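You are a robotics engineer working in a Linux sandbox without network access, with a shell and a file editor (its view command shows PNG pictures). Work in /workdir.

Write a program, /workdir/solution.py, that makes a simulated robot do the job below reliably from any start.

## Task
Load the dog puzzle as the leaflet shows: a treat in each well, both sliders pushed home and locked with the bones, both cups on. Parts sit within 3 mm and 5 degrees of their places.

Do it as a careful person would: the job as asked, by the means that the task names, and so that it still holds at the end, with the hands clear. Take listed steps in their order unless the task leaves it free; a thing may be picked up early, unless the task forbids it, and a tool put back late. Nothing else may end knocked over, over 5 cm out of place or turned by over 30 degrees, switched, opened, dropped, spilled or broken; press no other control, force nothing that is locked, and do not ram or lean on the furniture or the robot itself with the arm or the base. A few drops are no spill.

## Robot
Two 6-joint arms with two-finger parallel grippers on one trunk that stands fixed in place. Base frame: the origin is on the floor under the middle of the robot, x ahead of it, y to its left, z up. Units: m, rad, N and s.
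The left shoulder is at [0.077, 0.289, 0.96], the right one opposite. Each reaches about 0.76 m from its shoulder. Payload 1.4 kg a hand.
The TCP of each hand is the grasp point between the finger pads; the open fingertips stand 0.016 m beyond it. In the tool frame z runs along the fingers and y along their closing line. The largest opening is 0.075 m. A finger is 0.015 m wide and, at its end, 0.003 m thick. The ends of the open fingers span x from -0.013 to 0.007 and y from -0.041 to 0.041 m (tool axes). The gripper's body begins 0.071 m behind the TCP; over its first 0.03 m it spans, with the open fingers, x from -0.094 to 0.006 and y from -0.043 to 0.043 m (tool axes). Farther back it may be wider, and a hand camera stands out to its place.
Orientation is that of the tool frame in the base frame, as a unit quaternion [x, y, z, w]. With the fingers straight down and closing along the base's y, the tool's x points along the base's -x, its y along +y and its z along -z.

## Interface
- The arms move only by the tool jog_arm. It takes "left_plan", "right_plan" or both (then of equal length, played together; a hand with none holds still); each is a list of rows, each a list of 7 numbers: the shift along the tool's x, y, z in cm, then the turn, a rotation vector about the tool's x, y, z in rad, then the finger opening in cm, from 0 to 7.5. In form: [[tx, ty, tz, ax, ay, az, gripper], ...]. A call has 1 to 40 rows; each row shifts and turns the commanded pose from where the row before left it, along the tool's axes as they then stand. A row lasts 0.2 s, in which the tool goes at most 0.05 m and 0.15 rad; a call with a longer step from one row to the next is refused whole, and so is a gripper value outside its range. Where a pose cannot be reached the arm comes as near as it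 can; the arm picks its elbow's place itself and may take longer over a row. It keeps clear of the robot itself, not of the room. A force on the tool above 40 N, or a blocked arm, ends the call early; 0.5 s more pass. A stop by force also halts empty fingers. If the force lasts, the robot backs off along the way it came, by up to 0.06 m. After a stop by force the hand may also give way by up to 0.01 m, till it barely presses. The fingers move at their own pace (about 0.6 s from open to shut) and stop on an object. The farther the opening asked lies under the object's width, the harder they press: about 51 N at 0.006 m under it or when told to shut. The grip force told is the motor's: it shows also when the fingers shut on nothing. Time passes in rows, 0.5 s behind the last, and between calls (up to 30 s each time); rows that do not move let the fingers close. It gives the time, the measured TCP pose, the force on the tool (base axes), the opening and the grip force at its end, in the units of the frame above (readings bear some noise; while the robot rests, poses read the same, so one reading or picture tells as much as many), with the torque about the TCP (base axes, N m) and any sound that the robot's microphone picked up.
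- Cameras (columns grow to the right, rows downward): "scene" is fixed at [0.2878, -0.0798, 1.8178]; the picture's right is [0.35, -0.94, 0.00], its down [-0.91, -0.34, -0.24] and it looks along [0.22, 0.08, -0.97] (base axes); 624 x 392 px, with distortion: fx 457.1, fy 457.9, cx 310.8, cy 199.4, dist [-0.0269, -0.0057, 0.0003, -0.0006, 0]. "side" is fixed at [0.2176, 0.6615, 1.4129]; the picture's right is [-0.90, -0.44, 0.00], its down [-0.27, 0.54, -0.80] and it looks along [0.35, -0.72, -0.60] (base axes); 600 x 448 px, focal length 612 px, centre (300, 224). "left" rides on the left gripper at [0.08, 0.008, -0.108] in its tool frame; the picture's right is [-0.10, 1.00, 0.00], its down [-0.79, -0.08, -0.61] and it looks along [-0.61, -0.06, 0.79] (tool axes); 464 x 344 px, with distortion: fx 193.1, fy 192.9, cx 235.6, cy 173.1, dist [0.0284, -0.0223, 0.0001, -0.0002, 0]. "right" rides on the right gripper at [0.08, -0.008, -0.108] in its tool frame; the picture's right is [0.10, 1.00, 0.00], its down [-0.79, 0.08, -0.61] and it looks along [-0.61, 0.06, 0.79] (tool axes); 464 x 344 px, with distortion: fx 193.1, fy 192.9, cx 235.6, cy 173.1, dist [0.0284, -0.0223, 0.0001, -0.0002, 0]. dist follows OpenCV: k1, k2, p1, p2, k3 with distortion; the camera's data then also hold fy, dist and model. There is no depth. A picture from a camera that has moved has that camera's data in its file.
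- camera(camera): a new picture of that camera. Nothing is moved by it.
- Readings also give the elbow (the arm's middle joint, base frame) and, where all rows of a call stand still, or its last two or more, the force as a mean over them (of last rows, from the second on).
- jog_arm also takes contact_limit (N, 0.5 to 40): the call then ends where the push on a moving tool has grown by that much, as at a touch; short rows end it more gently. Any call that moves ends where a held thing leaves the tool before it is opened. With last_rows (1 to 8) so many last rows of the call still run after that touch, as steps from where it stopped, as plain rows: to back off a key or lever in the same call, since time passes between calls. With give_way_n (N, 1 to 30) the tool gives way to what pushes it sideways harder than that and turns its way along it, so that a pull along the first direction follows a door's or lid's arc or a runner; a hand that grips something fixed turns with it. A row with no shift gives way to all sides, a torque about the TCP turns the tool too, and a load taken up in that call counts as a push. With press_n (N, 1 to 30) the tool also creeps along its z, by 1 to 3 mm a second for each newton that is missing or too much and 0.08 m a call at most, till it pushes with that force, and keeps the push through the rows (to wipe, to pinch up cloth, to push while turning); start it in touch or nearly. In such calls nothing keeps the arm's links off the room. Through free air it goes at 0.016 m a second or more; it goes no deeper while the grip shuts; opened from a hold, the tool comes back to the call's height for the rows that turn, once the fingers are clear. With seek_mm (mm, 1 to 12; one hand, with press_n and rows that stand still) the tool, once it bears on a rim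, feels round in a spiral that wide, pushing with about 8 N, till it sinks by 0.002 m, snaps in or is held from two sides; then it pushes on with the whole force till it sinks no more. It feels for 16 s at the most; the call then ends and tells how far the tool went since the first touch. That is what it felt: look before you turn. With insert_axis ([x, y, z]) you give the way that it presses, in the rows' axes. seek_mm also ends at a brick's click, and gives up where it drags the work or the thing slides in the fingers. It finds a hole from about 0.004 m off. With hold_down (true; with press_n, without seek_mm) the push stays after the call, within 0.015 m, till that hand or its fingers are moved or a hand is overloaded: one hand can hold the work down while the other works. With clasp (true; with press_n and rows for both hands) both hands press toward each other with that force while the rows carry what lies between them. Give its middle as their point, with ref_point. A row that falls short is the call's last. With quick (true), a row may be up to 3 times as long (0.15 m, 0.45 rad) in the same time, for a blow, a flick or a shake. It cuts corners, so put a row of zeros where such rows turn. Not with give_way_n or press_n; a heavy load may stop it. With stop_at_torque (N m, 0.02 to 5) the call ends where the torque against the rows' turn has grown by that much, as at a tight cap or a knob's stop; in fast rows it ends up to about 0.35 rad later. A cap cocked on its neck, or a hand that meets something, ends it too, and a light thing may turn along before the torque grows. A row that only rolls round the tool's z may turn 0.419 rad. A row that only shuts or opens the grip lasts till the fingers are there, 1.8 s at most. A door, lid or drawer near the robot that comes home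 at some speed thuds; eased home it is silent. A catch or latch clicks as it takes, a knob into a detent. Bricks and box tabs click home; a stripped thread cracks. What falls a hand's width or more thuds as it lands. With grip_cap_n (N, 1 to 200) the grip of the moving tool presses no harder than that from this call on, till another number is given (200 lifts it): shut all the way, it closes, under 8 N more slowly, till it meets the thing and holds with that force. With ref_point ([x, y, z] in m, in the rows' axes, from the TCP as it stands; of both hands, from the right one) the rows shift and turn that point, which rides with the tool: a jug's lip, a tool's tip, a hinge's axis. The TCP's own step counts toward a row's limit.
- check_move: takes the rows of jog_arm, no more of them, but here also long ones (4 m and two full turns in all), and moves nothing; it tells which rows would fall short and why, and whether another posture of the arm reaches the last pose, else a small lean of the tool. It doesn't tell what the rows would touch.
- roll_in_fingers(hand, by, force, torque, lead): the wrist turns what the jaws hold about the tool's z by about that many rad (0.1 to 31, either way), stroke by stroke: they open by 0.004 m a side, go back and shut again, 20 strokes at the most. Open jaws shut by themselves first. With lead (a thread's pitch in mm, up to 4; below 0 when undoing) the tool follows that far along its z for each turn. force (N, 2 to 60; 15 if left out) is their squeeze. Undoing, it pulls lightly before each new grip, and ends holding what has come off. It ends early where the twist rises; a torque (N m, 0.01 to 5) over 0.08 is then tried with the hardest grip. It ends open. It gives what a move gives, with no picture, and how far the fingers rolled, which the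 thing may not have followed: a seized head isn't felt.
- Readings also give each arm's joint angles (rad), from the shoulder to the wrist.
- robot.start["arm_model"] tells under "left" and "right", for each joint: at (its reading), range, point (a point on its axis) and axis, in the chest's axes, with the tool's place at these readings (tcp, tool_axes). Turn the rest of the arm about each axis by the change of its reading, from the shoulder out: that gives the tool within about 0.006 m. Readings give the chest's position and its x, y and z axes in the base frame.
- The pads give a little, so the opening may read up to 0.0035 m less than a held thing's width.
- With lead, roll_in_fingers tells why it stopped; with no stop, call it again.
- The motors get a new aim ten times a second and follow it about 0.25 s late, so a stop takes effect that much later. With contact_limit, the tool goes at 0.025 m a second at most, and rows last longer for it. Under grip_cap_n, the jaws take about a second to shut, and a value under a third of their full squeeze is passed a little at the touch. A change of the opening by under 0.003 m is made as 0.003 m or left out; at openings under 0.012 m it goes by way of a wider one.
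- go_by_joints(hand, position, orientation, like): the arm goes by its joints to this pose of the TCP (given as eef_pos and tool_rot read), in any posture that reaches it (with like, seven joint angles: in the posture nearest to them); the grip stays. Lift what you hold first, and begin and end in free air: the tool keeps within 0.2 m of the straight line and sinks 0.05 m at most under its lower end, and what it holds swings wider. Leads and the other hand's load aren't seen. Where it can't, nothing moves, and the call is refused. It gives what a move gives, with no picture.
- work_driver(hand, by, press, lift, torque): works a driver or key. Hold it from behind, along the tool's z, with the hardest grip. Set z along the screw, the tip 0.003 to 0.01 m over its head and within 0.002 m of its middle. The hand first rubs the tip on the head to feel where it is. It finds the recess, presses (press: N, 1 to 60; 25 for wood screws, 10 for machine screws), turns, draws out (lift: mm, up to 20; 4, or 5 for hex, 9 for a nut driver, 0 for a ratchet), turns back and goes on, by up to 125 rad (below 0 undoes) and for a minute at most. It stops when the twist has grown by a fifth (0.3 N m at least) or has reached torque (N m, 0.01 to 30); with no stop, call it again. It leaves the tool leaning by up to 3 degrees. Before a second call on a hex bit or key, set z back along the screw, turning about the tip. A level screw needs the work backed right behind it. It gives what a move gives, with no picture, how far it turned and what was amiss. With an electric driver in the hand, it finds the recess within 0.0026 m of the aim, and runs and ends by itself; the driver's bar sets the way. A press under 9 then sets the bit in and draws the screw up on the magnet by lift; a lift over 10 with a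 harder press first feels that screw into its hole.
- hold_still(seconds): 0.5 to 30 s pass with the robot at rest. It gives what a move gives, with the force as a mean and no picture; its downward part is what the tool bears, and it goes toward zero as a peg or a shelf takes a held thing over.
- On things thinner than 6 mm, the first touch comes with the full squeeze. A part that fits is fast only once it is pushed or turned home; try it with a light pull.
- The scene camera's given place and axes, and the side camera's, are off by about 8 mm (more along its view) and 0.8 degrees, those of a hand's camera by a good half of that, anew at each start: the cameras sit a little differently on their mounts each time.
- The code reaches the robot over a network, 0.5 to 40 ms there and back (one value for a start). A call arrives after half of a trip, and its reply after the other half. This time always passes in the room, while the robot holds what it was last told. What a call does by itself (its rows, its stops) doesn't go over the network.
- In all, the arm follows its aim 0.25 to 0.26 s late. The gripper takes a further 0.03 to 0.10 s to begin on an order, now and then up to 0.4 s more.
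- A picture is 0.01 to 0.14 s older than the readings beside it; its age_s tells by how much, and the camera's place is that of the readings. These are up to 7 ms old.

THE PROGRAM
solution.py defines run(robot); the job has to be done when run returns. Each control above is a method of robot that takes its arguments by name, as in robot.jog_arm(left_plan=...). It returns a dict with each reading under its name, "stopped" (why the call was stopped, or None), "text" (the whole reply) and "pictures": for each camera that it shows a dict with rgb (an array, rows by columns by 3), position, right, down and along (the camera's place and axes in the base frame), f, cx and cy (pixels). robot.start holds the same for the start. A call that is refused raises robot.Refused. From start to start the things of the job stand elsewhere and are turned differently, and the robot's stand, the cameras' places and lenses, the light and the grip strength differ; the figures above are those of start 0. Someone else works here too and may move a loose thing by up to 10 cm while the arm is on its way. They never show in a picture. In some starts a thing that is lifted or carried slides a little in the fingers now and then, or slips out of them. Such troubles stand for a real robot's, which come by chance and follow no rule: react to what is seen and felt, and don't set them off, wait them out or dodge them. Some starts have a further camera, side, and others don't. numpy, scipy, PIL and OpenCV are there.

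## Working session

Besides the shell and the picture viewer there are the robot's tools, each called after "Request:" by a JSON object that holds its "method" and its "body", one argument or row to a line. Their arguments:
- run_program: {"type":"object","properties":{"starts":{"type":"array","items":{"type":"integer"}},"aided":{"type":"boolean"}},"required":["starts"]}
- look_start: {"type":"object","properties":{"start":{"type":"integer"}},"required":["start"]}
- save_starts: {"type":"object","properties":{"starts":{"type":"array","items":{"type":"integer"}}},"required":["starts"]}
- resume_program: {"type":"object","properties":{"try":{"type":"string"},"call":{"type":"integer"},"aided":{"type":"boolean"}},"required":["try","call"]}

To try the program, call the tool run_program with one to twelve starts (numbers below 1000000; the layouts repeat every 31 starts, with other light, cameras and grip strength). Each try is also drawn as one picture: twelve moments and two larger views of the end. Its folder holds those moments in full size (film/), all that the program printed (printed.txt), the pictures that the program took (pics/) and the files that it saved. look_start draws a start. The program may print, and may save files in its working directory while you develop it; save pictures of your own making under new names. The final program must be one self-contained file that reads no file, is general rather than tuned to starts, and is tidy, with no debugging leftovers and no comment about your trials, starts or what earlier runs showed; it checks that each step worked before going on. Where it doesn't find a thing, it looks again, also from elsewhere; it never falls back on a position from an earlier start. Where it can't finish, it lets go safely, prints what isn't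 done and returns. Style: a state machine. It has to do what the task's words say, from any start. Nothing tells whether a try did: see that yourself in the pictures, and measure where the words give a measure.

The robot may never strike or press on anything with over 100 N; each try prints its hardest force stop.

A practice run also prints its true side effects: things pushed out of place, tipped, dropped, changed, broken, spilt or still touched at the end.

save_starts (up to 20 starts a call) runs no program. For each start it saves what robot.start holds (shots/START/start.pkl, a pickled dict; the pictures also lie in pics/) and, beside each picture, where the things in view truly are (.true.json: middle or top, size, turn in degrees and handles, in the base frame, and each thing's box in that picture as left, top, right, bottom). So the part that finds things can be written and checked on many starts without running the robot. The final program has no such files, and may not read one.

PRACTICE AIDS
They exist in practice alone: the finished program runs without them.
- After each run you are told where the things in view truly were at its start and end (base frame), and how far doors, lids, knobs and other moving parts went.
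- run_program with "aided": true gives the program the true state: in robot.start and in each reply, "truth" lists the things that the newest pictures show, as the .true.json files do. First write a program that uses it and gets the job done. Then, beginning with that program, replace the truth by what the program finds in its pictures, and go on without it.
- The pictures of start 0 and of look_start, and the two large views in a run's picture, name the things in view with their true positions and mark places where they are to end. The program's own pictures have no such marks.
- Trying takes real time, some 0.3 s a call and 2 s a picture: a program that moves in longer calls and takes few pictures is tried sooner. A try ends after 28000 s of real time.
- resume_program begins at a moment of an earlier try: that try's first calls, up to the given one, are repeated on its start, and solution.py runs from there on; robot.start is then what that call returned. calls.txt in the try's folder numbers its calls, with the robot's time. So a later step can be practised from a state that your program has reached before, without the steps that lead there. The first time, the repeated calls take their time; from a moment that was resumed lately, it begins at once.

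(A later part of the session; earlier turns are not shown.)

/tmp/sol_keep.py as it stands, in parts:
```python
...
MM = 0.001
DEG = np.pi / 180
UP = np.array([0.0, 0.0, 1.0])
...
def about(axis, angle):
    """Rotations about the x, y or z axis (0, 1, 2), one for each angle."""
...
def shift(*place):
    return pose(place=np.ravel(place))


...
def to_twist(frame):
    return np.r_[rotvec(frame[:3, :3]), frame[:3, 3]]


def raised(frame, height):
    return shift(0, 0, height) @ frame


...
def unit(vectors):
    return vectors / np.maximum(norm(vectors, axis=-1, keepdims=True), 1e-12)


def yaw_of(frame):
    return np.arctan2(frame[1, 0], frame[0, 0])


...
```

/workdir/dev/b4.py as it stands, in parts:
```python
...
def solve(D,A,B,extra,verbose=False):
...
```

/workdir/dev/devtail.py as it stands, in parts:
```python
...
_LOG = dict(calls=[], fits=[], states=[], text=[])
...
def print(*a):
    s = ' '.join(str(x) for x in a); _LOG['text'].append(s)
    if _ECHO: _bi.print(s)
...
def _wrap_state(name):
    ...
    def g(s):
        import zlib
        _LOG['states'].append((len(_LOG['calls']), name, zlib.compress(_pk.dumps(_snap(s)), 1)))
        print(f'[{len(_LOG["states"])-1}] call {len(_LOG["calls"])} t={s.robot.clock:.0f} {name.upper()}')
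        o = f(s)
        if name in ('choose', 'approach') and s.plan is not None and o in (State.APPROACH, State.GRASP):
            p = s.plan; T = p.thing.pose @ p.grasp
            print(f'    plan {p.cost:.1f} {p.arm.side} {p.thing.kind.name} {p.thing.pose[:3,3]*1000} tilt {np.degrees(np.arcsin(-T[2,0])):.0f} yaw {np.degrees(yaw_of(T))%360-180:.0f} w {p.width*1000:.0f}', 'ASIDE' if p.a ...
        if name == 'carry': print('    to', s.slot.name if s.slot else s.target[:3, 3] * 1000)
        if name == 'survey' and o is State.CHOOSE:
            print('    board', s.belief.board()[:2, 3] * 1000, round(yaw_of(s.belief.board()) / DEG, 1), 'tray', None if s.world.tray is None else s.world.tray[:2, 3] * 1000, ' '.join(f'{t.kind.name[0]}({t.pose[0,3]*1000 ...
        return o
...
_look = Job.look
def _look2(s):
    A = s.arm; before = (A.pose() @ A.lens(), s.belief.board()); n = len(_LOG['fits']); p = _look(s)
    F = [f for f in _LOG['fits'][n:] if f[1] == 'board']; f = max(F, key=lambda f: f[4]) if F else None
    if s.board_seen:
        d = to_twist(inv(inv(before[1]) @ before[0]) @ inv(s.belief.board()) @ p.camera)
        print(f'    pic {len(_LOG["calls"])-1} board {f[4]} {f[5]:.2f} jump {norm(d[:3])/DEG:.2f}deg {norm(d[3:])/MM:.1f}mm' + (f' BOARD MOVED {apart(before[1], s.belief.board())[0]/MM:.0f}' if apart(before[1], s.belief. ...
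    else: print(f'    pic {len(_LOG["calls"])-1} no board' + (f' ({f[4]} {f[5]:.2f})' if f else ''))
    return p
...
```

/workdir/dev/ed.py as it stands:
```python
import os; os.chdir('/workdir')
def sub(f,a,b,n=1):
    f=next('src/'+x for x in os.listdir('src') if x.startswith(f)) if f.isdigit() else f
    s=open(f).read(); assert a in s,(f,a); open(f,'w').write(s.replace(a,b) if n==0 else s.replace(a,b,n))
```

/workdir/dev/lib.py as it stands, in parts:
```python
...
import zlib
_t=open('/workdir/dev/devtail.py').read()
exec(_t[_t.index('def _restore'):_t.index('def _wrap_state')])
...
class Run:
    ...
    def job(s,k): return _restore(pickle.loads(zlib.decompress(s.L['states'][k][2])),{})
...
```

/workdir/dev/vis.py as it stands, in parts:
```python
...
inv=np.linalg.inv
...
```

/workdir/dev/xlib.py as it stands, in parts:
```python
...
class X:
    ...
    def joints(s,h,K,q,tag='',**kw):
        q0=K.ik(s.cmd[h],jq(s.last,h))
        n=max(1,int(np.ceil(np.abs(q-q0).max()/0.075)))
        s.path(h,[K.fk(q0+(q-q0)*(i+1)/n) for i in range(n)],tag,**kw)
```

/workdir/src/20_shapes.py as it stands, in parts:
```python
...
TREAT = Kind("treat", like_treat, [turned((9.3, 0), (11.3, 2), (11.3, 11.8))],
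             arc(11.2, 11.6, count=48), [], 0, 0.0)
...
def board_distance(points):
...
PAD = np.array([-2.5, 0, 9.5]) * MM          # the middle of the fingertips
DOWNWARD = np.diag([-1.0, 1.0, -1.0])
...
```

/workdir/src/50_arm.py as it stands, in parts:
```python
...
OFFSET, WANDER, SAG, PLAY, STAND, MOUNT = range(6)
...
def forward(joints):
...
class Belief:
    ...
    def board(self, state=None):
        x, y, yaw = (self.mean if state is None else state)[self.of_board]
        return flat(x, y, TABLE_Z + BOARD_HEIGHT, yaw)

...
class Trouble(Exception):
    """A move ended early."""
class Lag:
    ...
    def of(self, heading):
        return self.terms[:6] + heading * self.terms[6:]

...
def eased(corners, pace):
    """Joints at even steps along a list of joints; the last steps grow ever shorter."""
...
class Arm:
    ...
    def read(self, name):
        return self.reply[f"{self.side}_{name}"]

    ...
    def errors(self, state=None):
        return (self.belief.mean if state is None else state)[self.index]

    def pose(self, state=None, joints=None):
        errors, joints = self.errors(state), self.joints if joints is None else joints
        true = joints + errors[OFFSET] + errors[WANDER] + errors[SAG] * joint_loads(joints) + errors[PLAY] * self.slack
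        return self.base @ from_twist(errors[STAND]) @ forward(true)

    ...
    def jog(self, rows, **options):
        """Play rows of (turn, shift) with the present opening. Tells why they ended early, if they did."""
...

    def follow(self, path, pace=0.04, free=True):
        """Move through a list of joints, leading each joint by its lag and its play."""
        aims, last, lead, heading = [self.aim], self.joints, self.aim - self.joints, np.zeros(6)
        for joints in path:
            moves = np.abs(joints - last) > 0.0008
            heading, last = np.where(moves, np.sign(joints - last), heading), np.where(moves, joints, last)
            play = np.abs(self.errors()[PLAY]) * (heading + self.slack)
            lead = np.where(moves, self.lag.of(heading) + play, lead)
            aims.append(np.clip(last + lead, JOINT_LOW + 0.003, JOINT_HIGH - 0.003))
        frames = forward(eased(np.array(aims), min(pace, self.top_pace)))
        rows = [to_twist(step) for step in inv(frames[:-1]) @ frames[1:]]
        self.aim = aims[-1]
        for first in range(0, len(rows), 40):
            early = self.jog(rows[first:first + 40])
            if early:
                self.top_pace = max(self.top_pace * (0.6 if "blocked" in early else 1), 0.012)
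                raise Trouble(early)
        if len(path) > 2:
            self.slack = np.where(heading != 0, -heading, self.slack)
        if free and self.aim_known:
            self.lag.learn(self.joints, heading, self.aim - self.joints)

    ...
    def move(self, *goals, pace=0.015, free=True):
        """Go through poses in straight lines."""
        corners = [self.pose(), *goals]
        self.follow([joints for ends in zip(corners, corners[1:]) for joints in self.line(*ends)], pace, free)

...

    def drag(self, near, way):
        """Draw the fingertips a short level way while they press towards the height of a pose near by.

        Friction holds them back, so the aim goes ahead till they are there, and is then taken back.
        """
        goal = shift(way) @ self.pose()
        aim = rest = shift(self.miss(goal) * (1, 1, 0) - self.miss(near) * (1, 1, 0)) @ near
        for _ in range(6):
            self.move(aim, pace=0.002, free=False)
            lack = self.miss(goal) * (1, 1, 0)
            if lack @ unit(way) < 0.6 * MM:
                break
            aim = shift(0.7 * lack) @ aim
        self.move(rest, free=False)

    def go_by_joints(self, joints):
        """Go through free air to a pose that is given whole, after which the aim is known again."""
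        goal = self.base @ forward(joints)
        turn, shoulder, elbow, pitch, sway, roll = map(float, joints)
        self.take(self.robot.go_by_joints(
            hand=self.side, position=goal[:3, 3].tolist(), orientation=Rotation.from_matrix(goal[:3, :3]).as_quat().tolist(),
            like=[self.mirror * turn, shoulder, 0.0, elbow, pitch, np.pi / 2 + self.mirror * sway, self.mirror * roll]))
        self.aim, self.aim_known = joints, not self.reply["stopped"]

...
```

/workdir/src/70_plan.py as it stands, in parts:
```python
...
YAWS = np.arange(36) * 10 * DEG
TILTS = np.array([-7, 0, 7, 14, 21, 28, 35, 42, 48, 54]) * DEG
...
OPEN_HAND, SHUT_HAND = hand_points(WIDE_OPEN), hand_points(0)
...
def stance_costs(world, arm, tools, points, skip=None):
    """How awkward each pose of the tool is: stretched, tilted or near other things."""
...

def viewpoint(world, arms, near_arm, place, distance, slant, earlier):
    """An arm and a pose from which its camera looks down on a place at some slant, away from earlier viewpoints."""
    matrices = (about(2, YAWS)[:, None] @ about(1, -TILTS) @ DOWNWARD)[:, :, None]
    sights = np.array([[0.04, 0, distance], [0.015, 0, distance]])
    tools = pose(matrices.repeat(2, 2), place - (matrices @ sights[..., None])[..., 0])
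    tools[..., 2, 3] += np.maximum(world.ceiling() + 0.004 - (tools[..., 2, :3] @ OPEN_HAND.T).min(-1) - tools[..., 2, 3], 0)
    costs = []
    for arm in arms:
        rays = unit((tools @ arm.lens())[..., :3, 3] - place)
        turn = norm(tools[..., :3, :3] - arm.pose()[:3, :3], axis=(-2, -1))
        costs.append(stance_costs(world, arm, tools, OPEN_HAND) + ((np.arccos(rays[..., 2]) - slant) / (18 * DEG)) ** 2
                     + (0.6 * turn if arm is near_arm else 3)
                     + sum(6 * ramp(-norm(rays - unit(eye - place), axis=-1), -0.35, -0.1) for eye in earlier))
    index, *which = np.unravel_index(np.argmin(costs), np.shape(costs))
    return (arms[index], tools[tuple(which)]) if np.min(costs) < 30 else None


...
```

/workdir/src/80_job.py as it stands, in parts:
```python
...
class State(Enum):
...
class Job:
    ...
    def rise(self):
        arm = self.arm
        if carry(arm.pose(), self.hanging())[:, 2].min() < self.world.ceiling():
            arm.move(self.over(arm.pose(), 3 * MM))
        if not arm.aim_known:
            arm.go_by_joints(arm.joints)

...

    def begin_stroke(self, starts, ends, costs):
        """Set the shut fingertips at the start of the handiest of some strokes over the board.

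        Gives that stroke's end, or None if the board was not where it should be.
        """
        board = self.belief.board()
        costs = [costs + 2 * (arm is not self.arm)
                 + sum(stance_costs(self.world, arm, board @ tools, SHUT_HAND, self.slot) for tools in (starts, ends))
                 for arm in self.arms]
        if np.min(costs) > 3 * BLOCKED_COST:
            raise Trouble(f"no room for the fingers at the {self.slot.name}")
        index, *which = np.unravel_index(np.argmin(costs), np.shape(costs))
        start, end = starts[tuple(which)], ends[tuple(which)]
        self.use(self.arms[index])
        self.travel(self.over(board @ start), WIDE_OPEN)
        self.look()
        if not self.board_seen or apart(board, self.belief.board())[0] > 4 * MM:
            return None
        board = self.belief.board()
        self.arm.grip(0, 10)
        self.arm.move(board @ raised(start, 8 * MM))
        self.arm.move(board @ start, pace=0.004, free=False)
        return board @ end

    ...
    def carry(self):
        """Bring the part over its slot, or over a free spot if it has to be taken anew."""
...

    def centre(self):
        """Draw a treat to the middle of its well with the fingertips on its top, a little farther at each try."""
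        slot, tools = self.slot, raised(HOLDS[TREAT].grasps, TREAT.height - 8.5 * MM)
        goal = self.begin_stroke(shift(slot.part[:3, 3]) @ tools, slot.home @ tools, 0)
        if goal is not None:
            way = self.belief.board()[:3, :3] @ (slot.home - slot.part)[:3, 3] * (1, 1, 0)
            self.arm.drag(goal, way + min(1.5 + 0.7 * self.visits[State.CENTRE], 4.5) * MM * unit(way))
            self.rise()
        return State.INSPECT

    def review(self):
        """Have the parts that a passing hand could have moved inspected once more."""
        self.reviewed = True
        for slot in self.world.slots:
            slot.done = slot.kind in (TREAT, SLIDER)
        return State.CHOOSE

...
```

```bash
cd /workdir && cat > /tmp/e6.py <<'E'
from ed import *
import re
s=open('src/50_arm.py').read()
a=s.index('    def drag(self'); b=s.index('    def go_by_joints')
s=s[:a]+'''    def drag(self, way):
        """Swing the fingertips a short level way by the wrist, which has little friction, while the arm keeps pressing."""
        start, wrist = carry(self.pose(), PAD), np.eye(6)[3:5]
        for _ in range(8):
            tips = carry(self.pose(), PAD)
            lack = (start + way - tips)[:2]
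            if lack @ unit(way[:2]) < 0.4 * MM:
                break
            slope = np.stack([carry(self.pose(joints=self.joints + 1e-4 * step), PAD) - tips for step in wrist], 1) / 1e-4
            self.play([self.aim + 0.8 * np.linalg.solve(slope[:2], lack) @ wrist], 0.002)

'''+s[b:]
open('src/50_arm.py','w').write(s)
sub('50','''    def follow(self, path''','''    def play(self, aims, pace):
        """Lead the motors through a list of aims for the joints."""
        frames = forward(eased(np.array([self.aim, *aims]), min(pace, self.top_pace)))
        rows = [to_twist(step) for step in inv(frames[:-1]) @ frames[1:]]
        self.aim = aims[-1]
        for first in range(0, len(rows), 40):
            early = self.jog(rows[first:first + 40])
            if early:
                self.top_pace = max(self.top_pace * (0.6 if "blocked" in early else 1), 0.012)
                raise Trouble(early)

    def follow(self, path''')
sub('50','aims, last, lead, heading = [self.aim], self','aims, last, lead, heading = [], self')
sub('50','''        frames = forward(eased(np.array(aims), min(pace, self.top_pace)))
        rows = [to_twist(step) for step in inv(frames[:-1]) @ frames[1:]]
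        self.aim = aims[-1]
        for first in range(0, len(rows), 40):
            early = self.jog(rows[first:first + 40])
            if early:
                self.top_pace = max(self.top_pace * (0.6 if "blocked" in early else 1), 0.012)
                raise Trouble(early)
        if len(path)''','''        self.play(aims, pace)
        if len(path)''')
sub('50','''            play = np.abs(self.errors()[PLAY]) * (heading + self.slack)
            lead = np.where(moves, self.lag.of(heading) + play, lead)''','''            backlash = np.abs(self.errors()[PLAY]) * (heading + self.slack)
            lead = np.where(moves, self.lag.of(heading) + backlash, lead)''')
s=open('src/80_job.py').read()
a=s.index('    def centre(self'); b=s.index('    def review')
s=s[:a]+'''    def centre(self):
        """Draw a treat to the middle of its well with the fingertips on the rear of its top, where it does not tip."""
        slot = self.slot
        way = (slot.home - slot.part)[:3, 3] * (1, 1, 0)
        start = fingertips_at(slot.part[:3, 3] - 3 * MM * unit(way) + TREAT.height * UP)
        if self.begin_stroke(start, shift(way) @ start, 0, 4.5 * MM) is not None:
            trailing = min(0.8 + 0.5 * self.visits[State.CENTRE], 3.5) * MM
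            self.arm.drag(self.belief.board()[:3, :3] @ (way + trailing * unit(way)))
            self.rise()
        return State.INSPECT

'''+s[b:]
open('src/80_job.py','w').write(s)
sub('80','def begin_stroke(self, starts, ends, costs):','def begin_stroke(self, starts, ends, costs, press=0.0):')
sub('80','''        self.arm.move(board @ raised(start, 8 * MM))
        self.arm.move(board @ start, pace''','''        self.arm.move(board @ raised(start, 6 * MM))
        self.arm.move(board @ raised(start, -press), pace''')
sub('70','''def viewpoint(''','''def fingertips_at(place):
    """Poses of the shut hand, tilted to all sides, whose lowest edge lies at a place."""
    rolls = about(2, np.array([0, 90, -90]) * DEG)
    matrices = about(2, YAWS)[:, None, None] @ about(1, -TILTS)[:, None] @ rolls @ DOWNWARD
    points = SHUT_HAND @ np.swapaxes(matrices, -1, -2)
    lowest = points[..., 2:] < points[..., 2:].min(-2, keepdims=True) + 0.2 * MM
    return pose(matrices, place - (points * lowest).sum(-2) / lowest.sum(-2))


def viewpoint(''')
sub('dev/devtail.py',"if name == 'carry': print(","if name == 'carry' and o is not State.CARRY: print(")
sub('dev/devtail.py',"""% 6.283
""","""% 6.283
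    if 'channel' in slot.name and 'left' in slot.name: a = _LOG.get('out', 0)
""")
sub('dev/devtail.py',"""def _look2(s):
""","""def _look2(s):
    _LOG['out'] = -yaw_of(s.belief.board())
""")
E
PYTHONPATH=/workdir/dev python3 /tmp/e6.py; cd dev; python3 - <<'E'
from lib import *
for n in ('022_start66','022_start93','022_start74'):
    R=Run(n)
    for k in [k for k,s in enumerate(R.L['states']) if s[1]=='centre'][-8:-5]:
        j=R.job(k); slot=j.slot; way = (slot.home - slot.part)[:3, 3] * (1, 1, 0)
        start = fingertips_at(slot.part[:3, 3] - 3 * MM * unit(way) + TREAT.height * UP); B=j.belief.board(); t=time.time()
        C=[sum(stance_costs(j.world,a,B@x,SHUT_HAND,slot) for x in (start,shift(way)@start)) for a in j.arms]
        i,*w=np.unravel_index(np.argmin(C),np.shape(C)); T=start[tuple(w)]
        print(n,slot.name,way*1000,i,w,round(np.min(C),1),np.min(C,axis=(0,1,2)),[board_distance(carry(x,SHUT_HAND)).min()*1000 for x in (T,shift(way)@T)],round(time.time()-t,2))
E
sed -n '/^\[3\]/,$p' ../runs/022_start89/log.txt | head -40 | cut -c1-170
```

```text
022_start66 left treat in channel well [ 3.82 -0.32  0.  ] 0 [np.int64(25), np.int64(0), np.int64(0)] 5.2 [5.23 6.32 6.32] [np.float64(1.8814744504200611), np.float64(3.1347395152144415)] 0.1
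022_start66 left treat in channel well [ 6.2  -0.81  0.  ] 0 [np.int64(18), np.int64(1), np.int64(1)] 5.9 [5.87 5.87 5.87] [np.float64(2.1281314954213753), np.float64(1.753853558076595)] 0.1
022_start66 left treat in channel well [ 6.31 -0.43  0.  ] 0 [np.int64(27), np.int64(5), np.int64(0)] 6.4 [6.43 6.5  6.5 ] [np.float64(2.5198596204054637), np.float64(4.809413627374169)] 0.08
022_start93 left treat in channel well [ 0.25 -5.76  0.  ] 0 [np.int64(16), np.int64(6), np.int64(0)] 6.6 [6.56 8.64 8.64] [np.float64(2.199838995969117), np.float64(5.494287853679708)] 0.06
022_start93 left treat in channel well [ 0.27 -5.77  0.  ] 0 [np.int64(16), np.int64(6), np.int64(0)] 6.6 [6.57 8.71 8.71] [np.float64(2.189652797834969), np.float64(5.491125050903512)] 0.06
022_start93 left treat in channel well [-0.23 -5.77  0.  ] 0 [np.int64(16), np.int64(6), np.int64(0)] 6.5 [6.49 8.65 8.65] [np.float64(2.3018675513919433), np.float64(5.602633559078317)] 0.06
022_start74 left treat in cup well [ 2.81 -1.22 -0.  ] 0 [np.int64(34), np.int64(2), np.int64(1)] 0.2 [0.25 0.2  0.2 ] [np.float64(9.178838094088007), np.float64(10.97718593443571)] 0.1
022_start74 left treat in channel well [-2.48  3.39  0.  ] 0 [np.int64(15), np.int64(2), np.int64(0)] 1.8 [1.82 2.42 2.42] [np.float64(5.720198536582548), np.float64(5.4893269894559245)] 0.09
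022_start74 left treat in channel well [-0.2  -2.31  0.  ] 0 [np.int64(9), np.int64(1), np.int64(1)] 2.9 [2.89 2.89 2.89] [np.float64(4.35068221008515), np.float64(4.907839763227125)] 0.09
[3] call 35 t=89 CHOOSE
    plan 3.5 right treat [ 428.  -156.8  744. ] tilt 14 yaw -30 w 23 
[4] call 35 t=89 APPROACH
    move r to [ 423.9 -154.4  829.6] err [0.1 1.  1.5] 0.48deg F [-1.4, -0.4, -0.1] op 75.1
    pic 36 no board
    track slider [ 496.8 -249.6] ok 92 m0.80 n1 [-0.2 -0.2  0. ] tilt 0.0
    track slider [ 496.8 -113.6] ok 128 m0.86 n1 [-0.7  1.1  0. ] tilt 0.0
    track bone [ 484.  -180.8] ok 101 m0.57 n1 [-0.3 -0.1  0. ] tilt 0.0
    track treat [ 408.8 -116.8] ok 71 m0.66 n1 [-0.3  2.  -0. ] tilt 0.0
    track treat [ 428.  -156.8] ok 63 m0.75 n1 [-0.5  1.9 -0. ] tilt 0.0
    track treat [ 402.4 -280. ] ok 56 m0.74 n1 [-0.2  1.4  0. ] tilt 0.0
    track treat [ 426.4 -201.6] ok 62 m0.80 n1 [ 1.4 -5.4 -0. ] tilt 0.0
    plan 3.0 right treat [ 427.5 -154.9  744. ] tilt 14 yaw -30 w 23 
[5] call 37 t=97 GRASP
    grip 34.0 -> 34.4 F 0.1
    move r to [ 423.4 -152.5  762.5] err [-0.6  0.3  1.6] 0.21deg F [-0.3, 0.5, 0.4] op 34.4
    pic 39 no board
    track treat [ 427.5 -154.9] ok 57 m0.50 n9 [0.2 0.3 1. ] tilt 0.0
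    grip 0.0 -> 20.7 F 7.8
[6] call 42 t=105 LIFT
    move r to [ 422.8 -152.1  822.9] err [-0.3 -0.7 -2.6] 0.35deg F [2.7, 0.3, -2.5] op 20.7
    pic 43 no board
    held 42 m0.60 n1 [-0.   0.  -0.   0.1 -0.  -0. ]
[7] call 44 t=107 CARRY
    move r to [335.9 -23.4 819.9] err [ 0.2 -1.5 -1.8] 0.18deg F [1.3, 0.0, -1.0] op 20.7
    pic 45 no board
    held 44 m0.56 n3 [ 0.1  6.5  0.   0.9 -0.2 -0.9]
Traceback (most recent call last):
  File "solution.py", line 2302, in run
    job.reviewed = 'cup' in _SKIP; job.run()
                                   ~~~~~~~^^
  File "solution.py", line 1628, in run
    state = getattr(self, state.name.lower())()
  File "solution.py", line 2263, in _carry2
    if not todo or s.visits[State.SET_DOWN] or s.plan.aside or sum(sl.done for sl in s.world.slots) in _DROP.setdefault('at', []): return _carry(s)
                                                                                                                                          ~~~~~~^^^
  File "solution.py", line 2181, in g
    if name == 'carry': print('    to', s.slot.name if s.slot else s.target[:3, 3] * 1000)
                                                                   ~~~~~~~~^^^^^^^
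TypeError: 'NoneType' object is not subscriptable
```

```bash
cd /workdir; ls; cat build.sh; wc -l src/*.py; ls runs | tail -20
```

```text
bak
build.sh
dev
pics
runs
shots
solution.py
src
start0
tab.py
v
#!/bin/sh
# build.sh [dev]
cd /workdir
cat src/*.py > solution.py
[ "$1" = dev ] && cat dev/devtail.py >> solution.py
python3 -m py_compile solution.py; rm -rf __pycache__; wc -l solution.py
   153 src/10_geometry.py
   272 src/20_shapes.py
   156 src/30_picture.py
   154 src/40_finders.py
   307 src/50_arm.py
   259 src/60_world.py
   276 src/70_plan.py
   551 src/80_job.py
  2128 total
020_start49
020_start50
020_start51
020_start53
020_start57
020_start62
021_start67
021_start74
021_start78
021_start81
021_start82
021_start85
021_start89
021_start93
022_start66
022_start73
022_start74
022_start82
022_start89
022_start93
```

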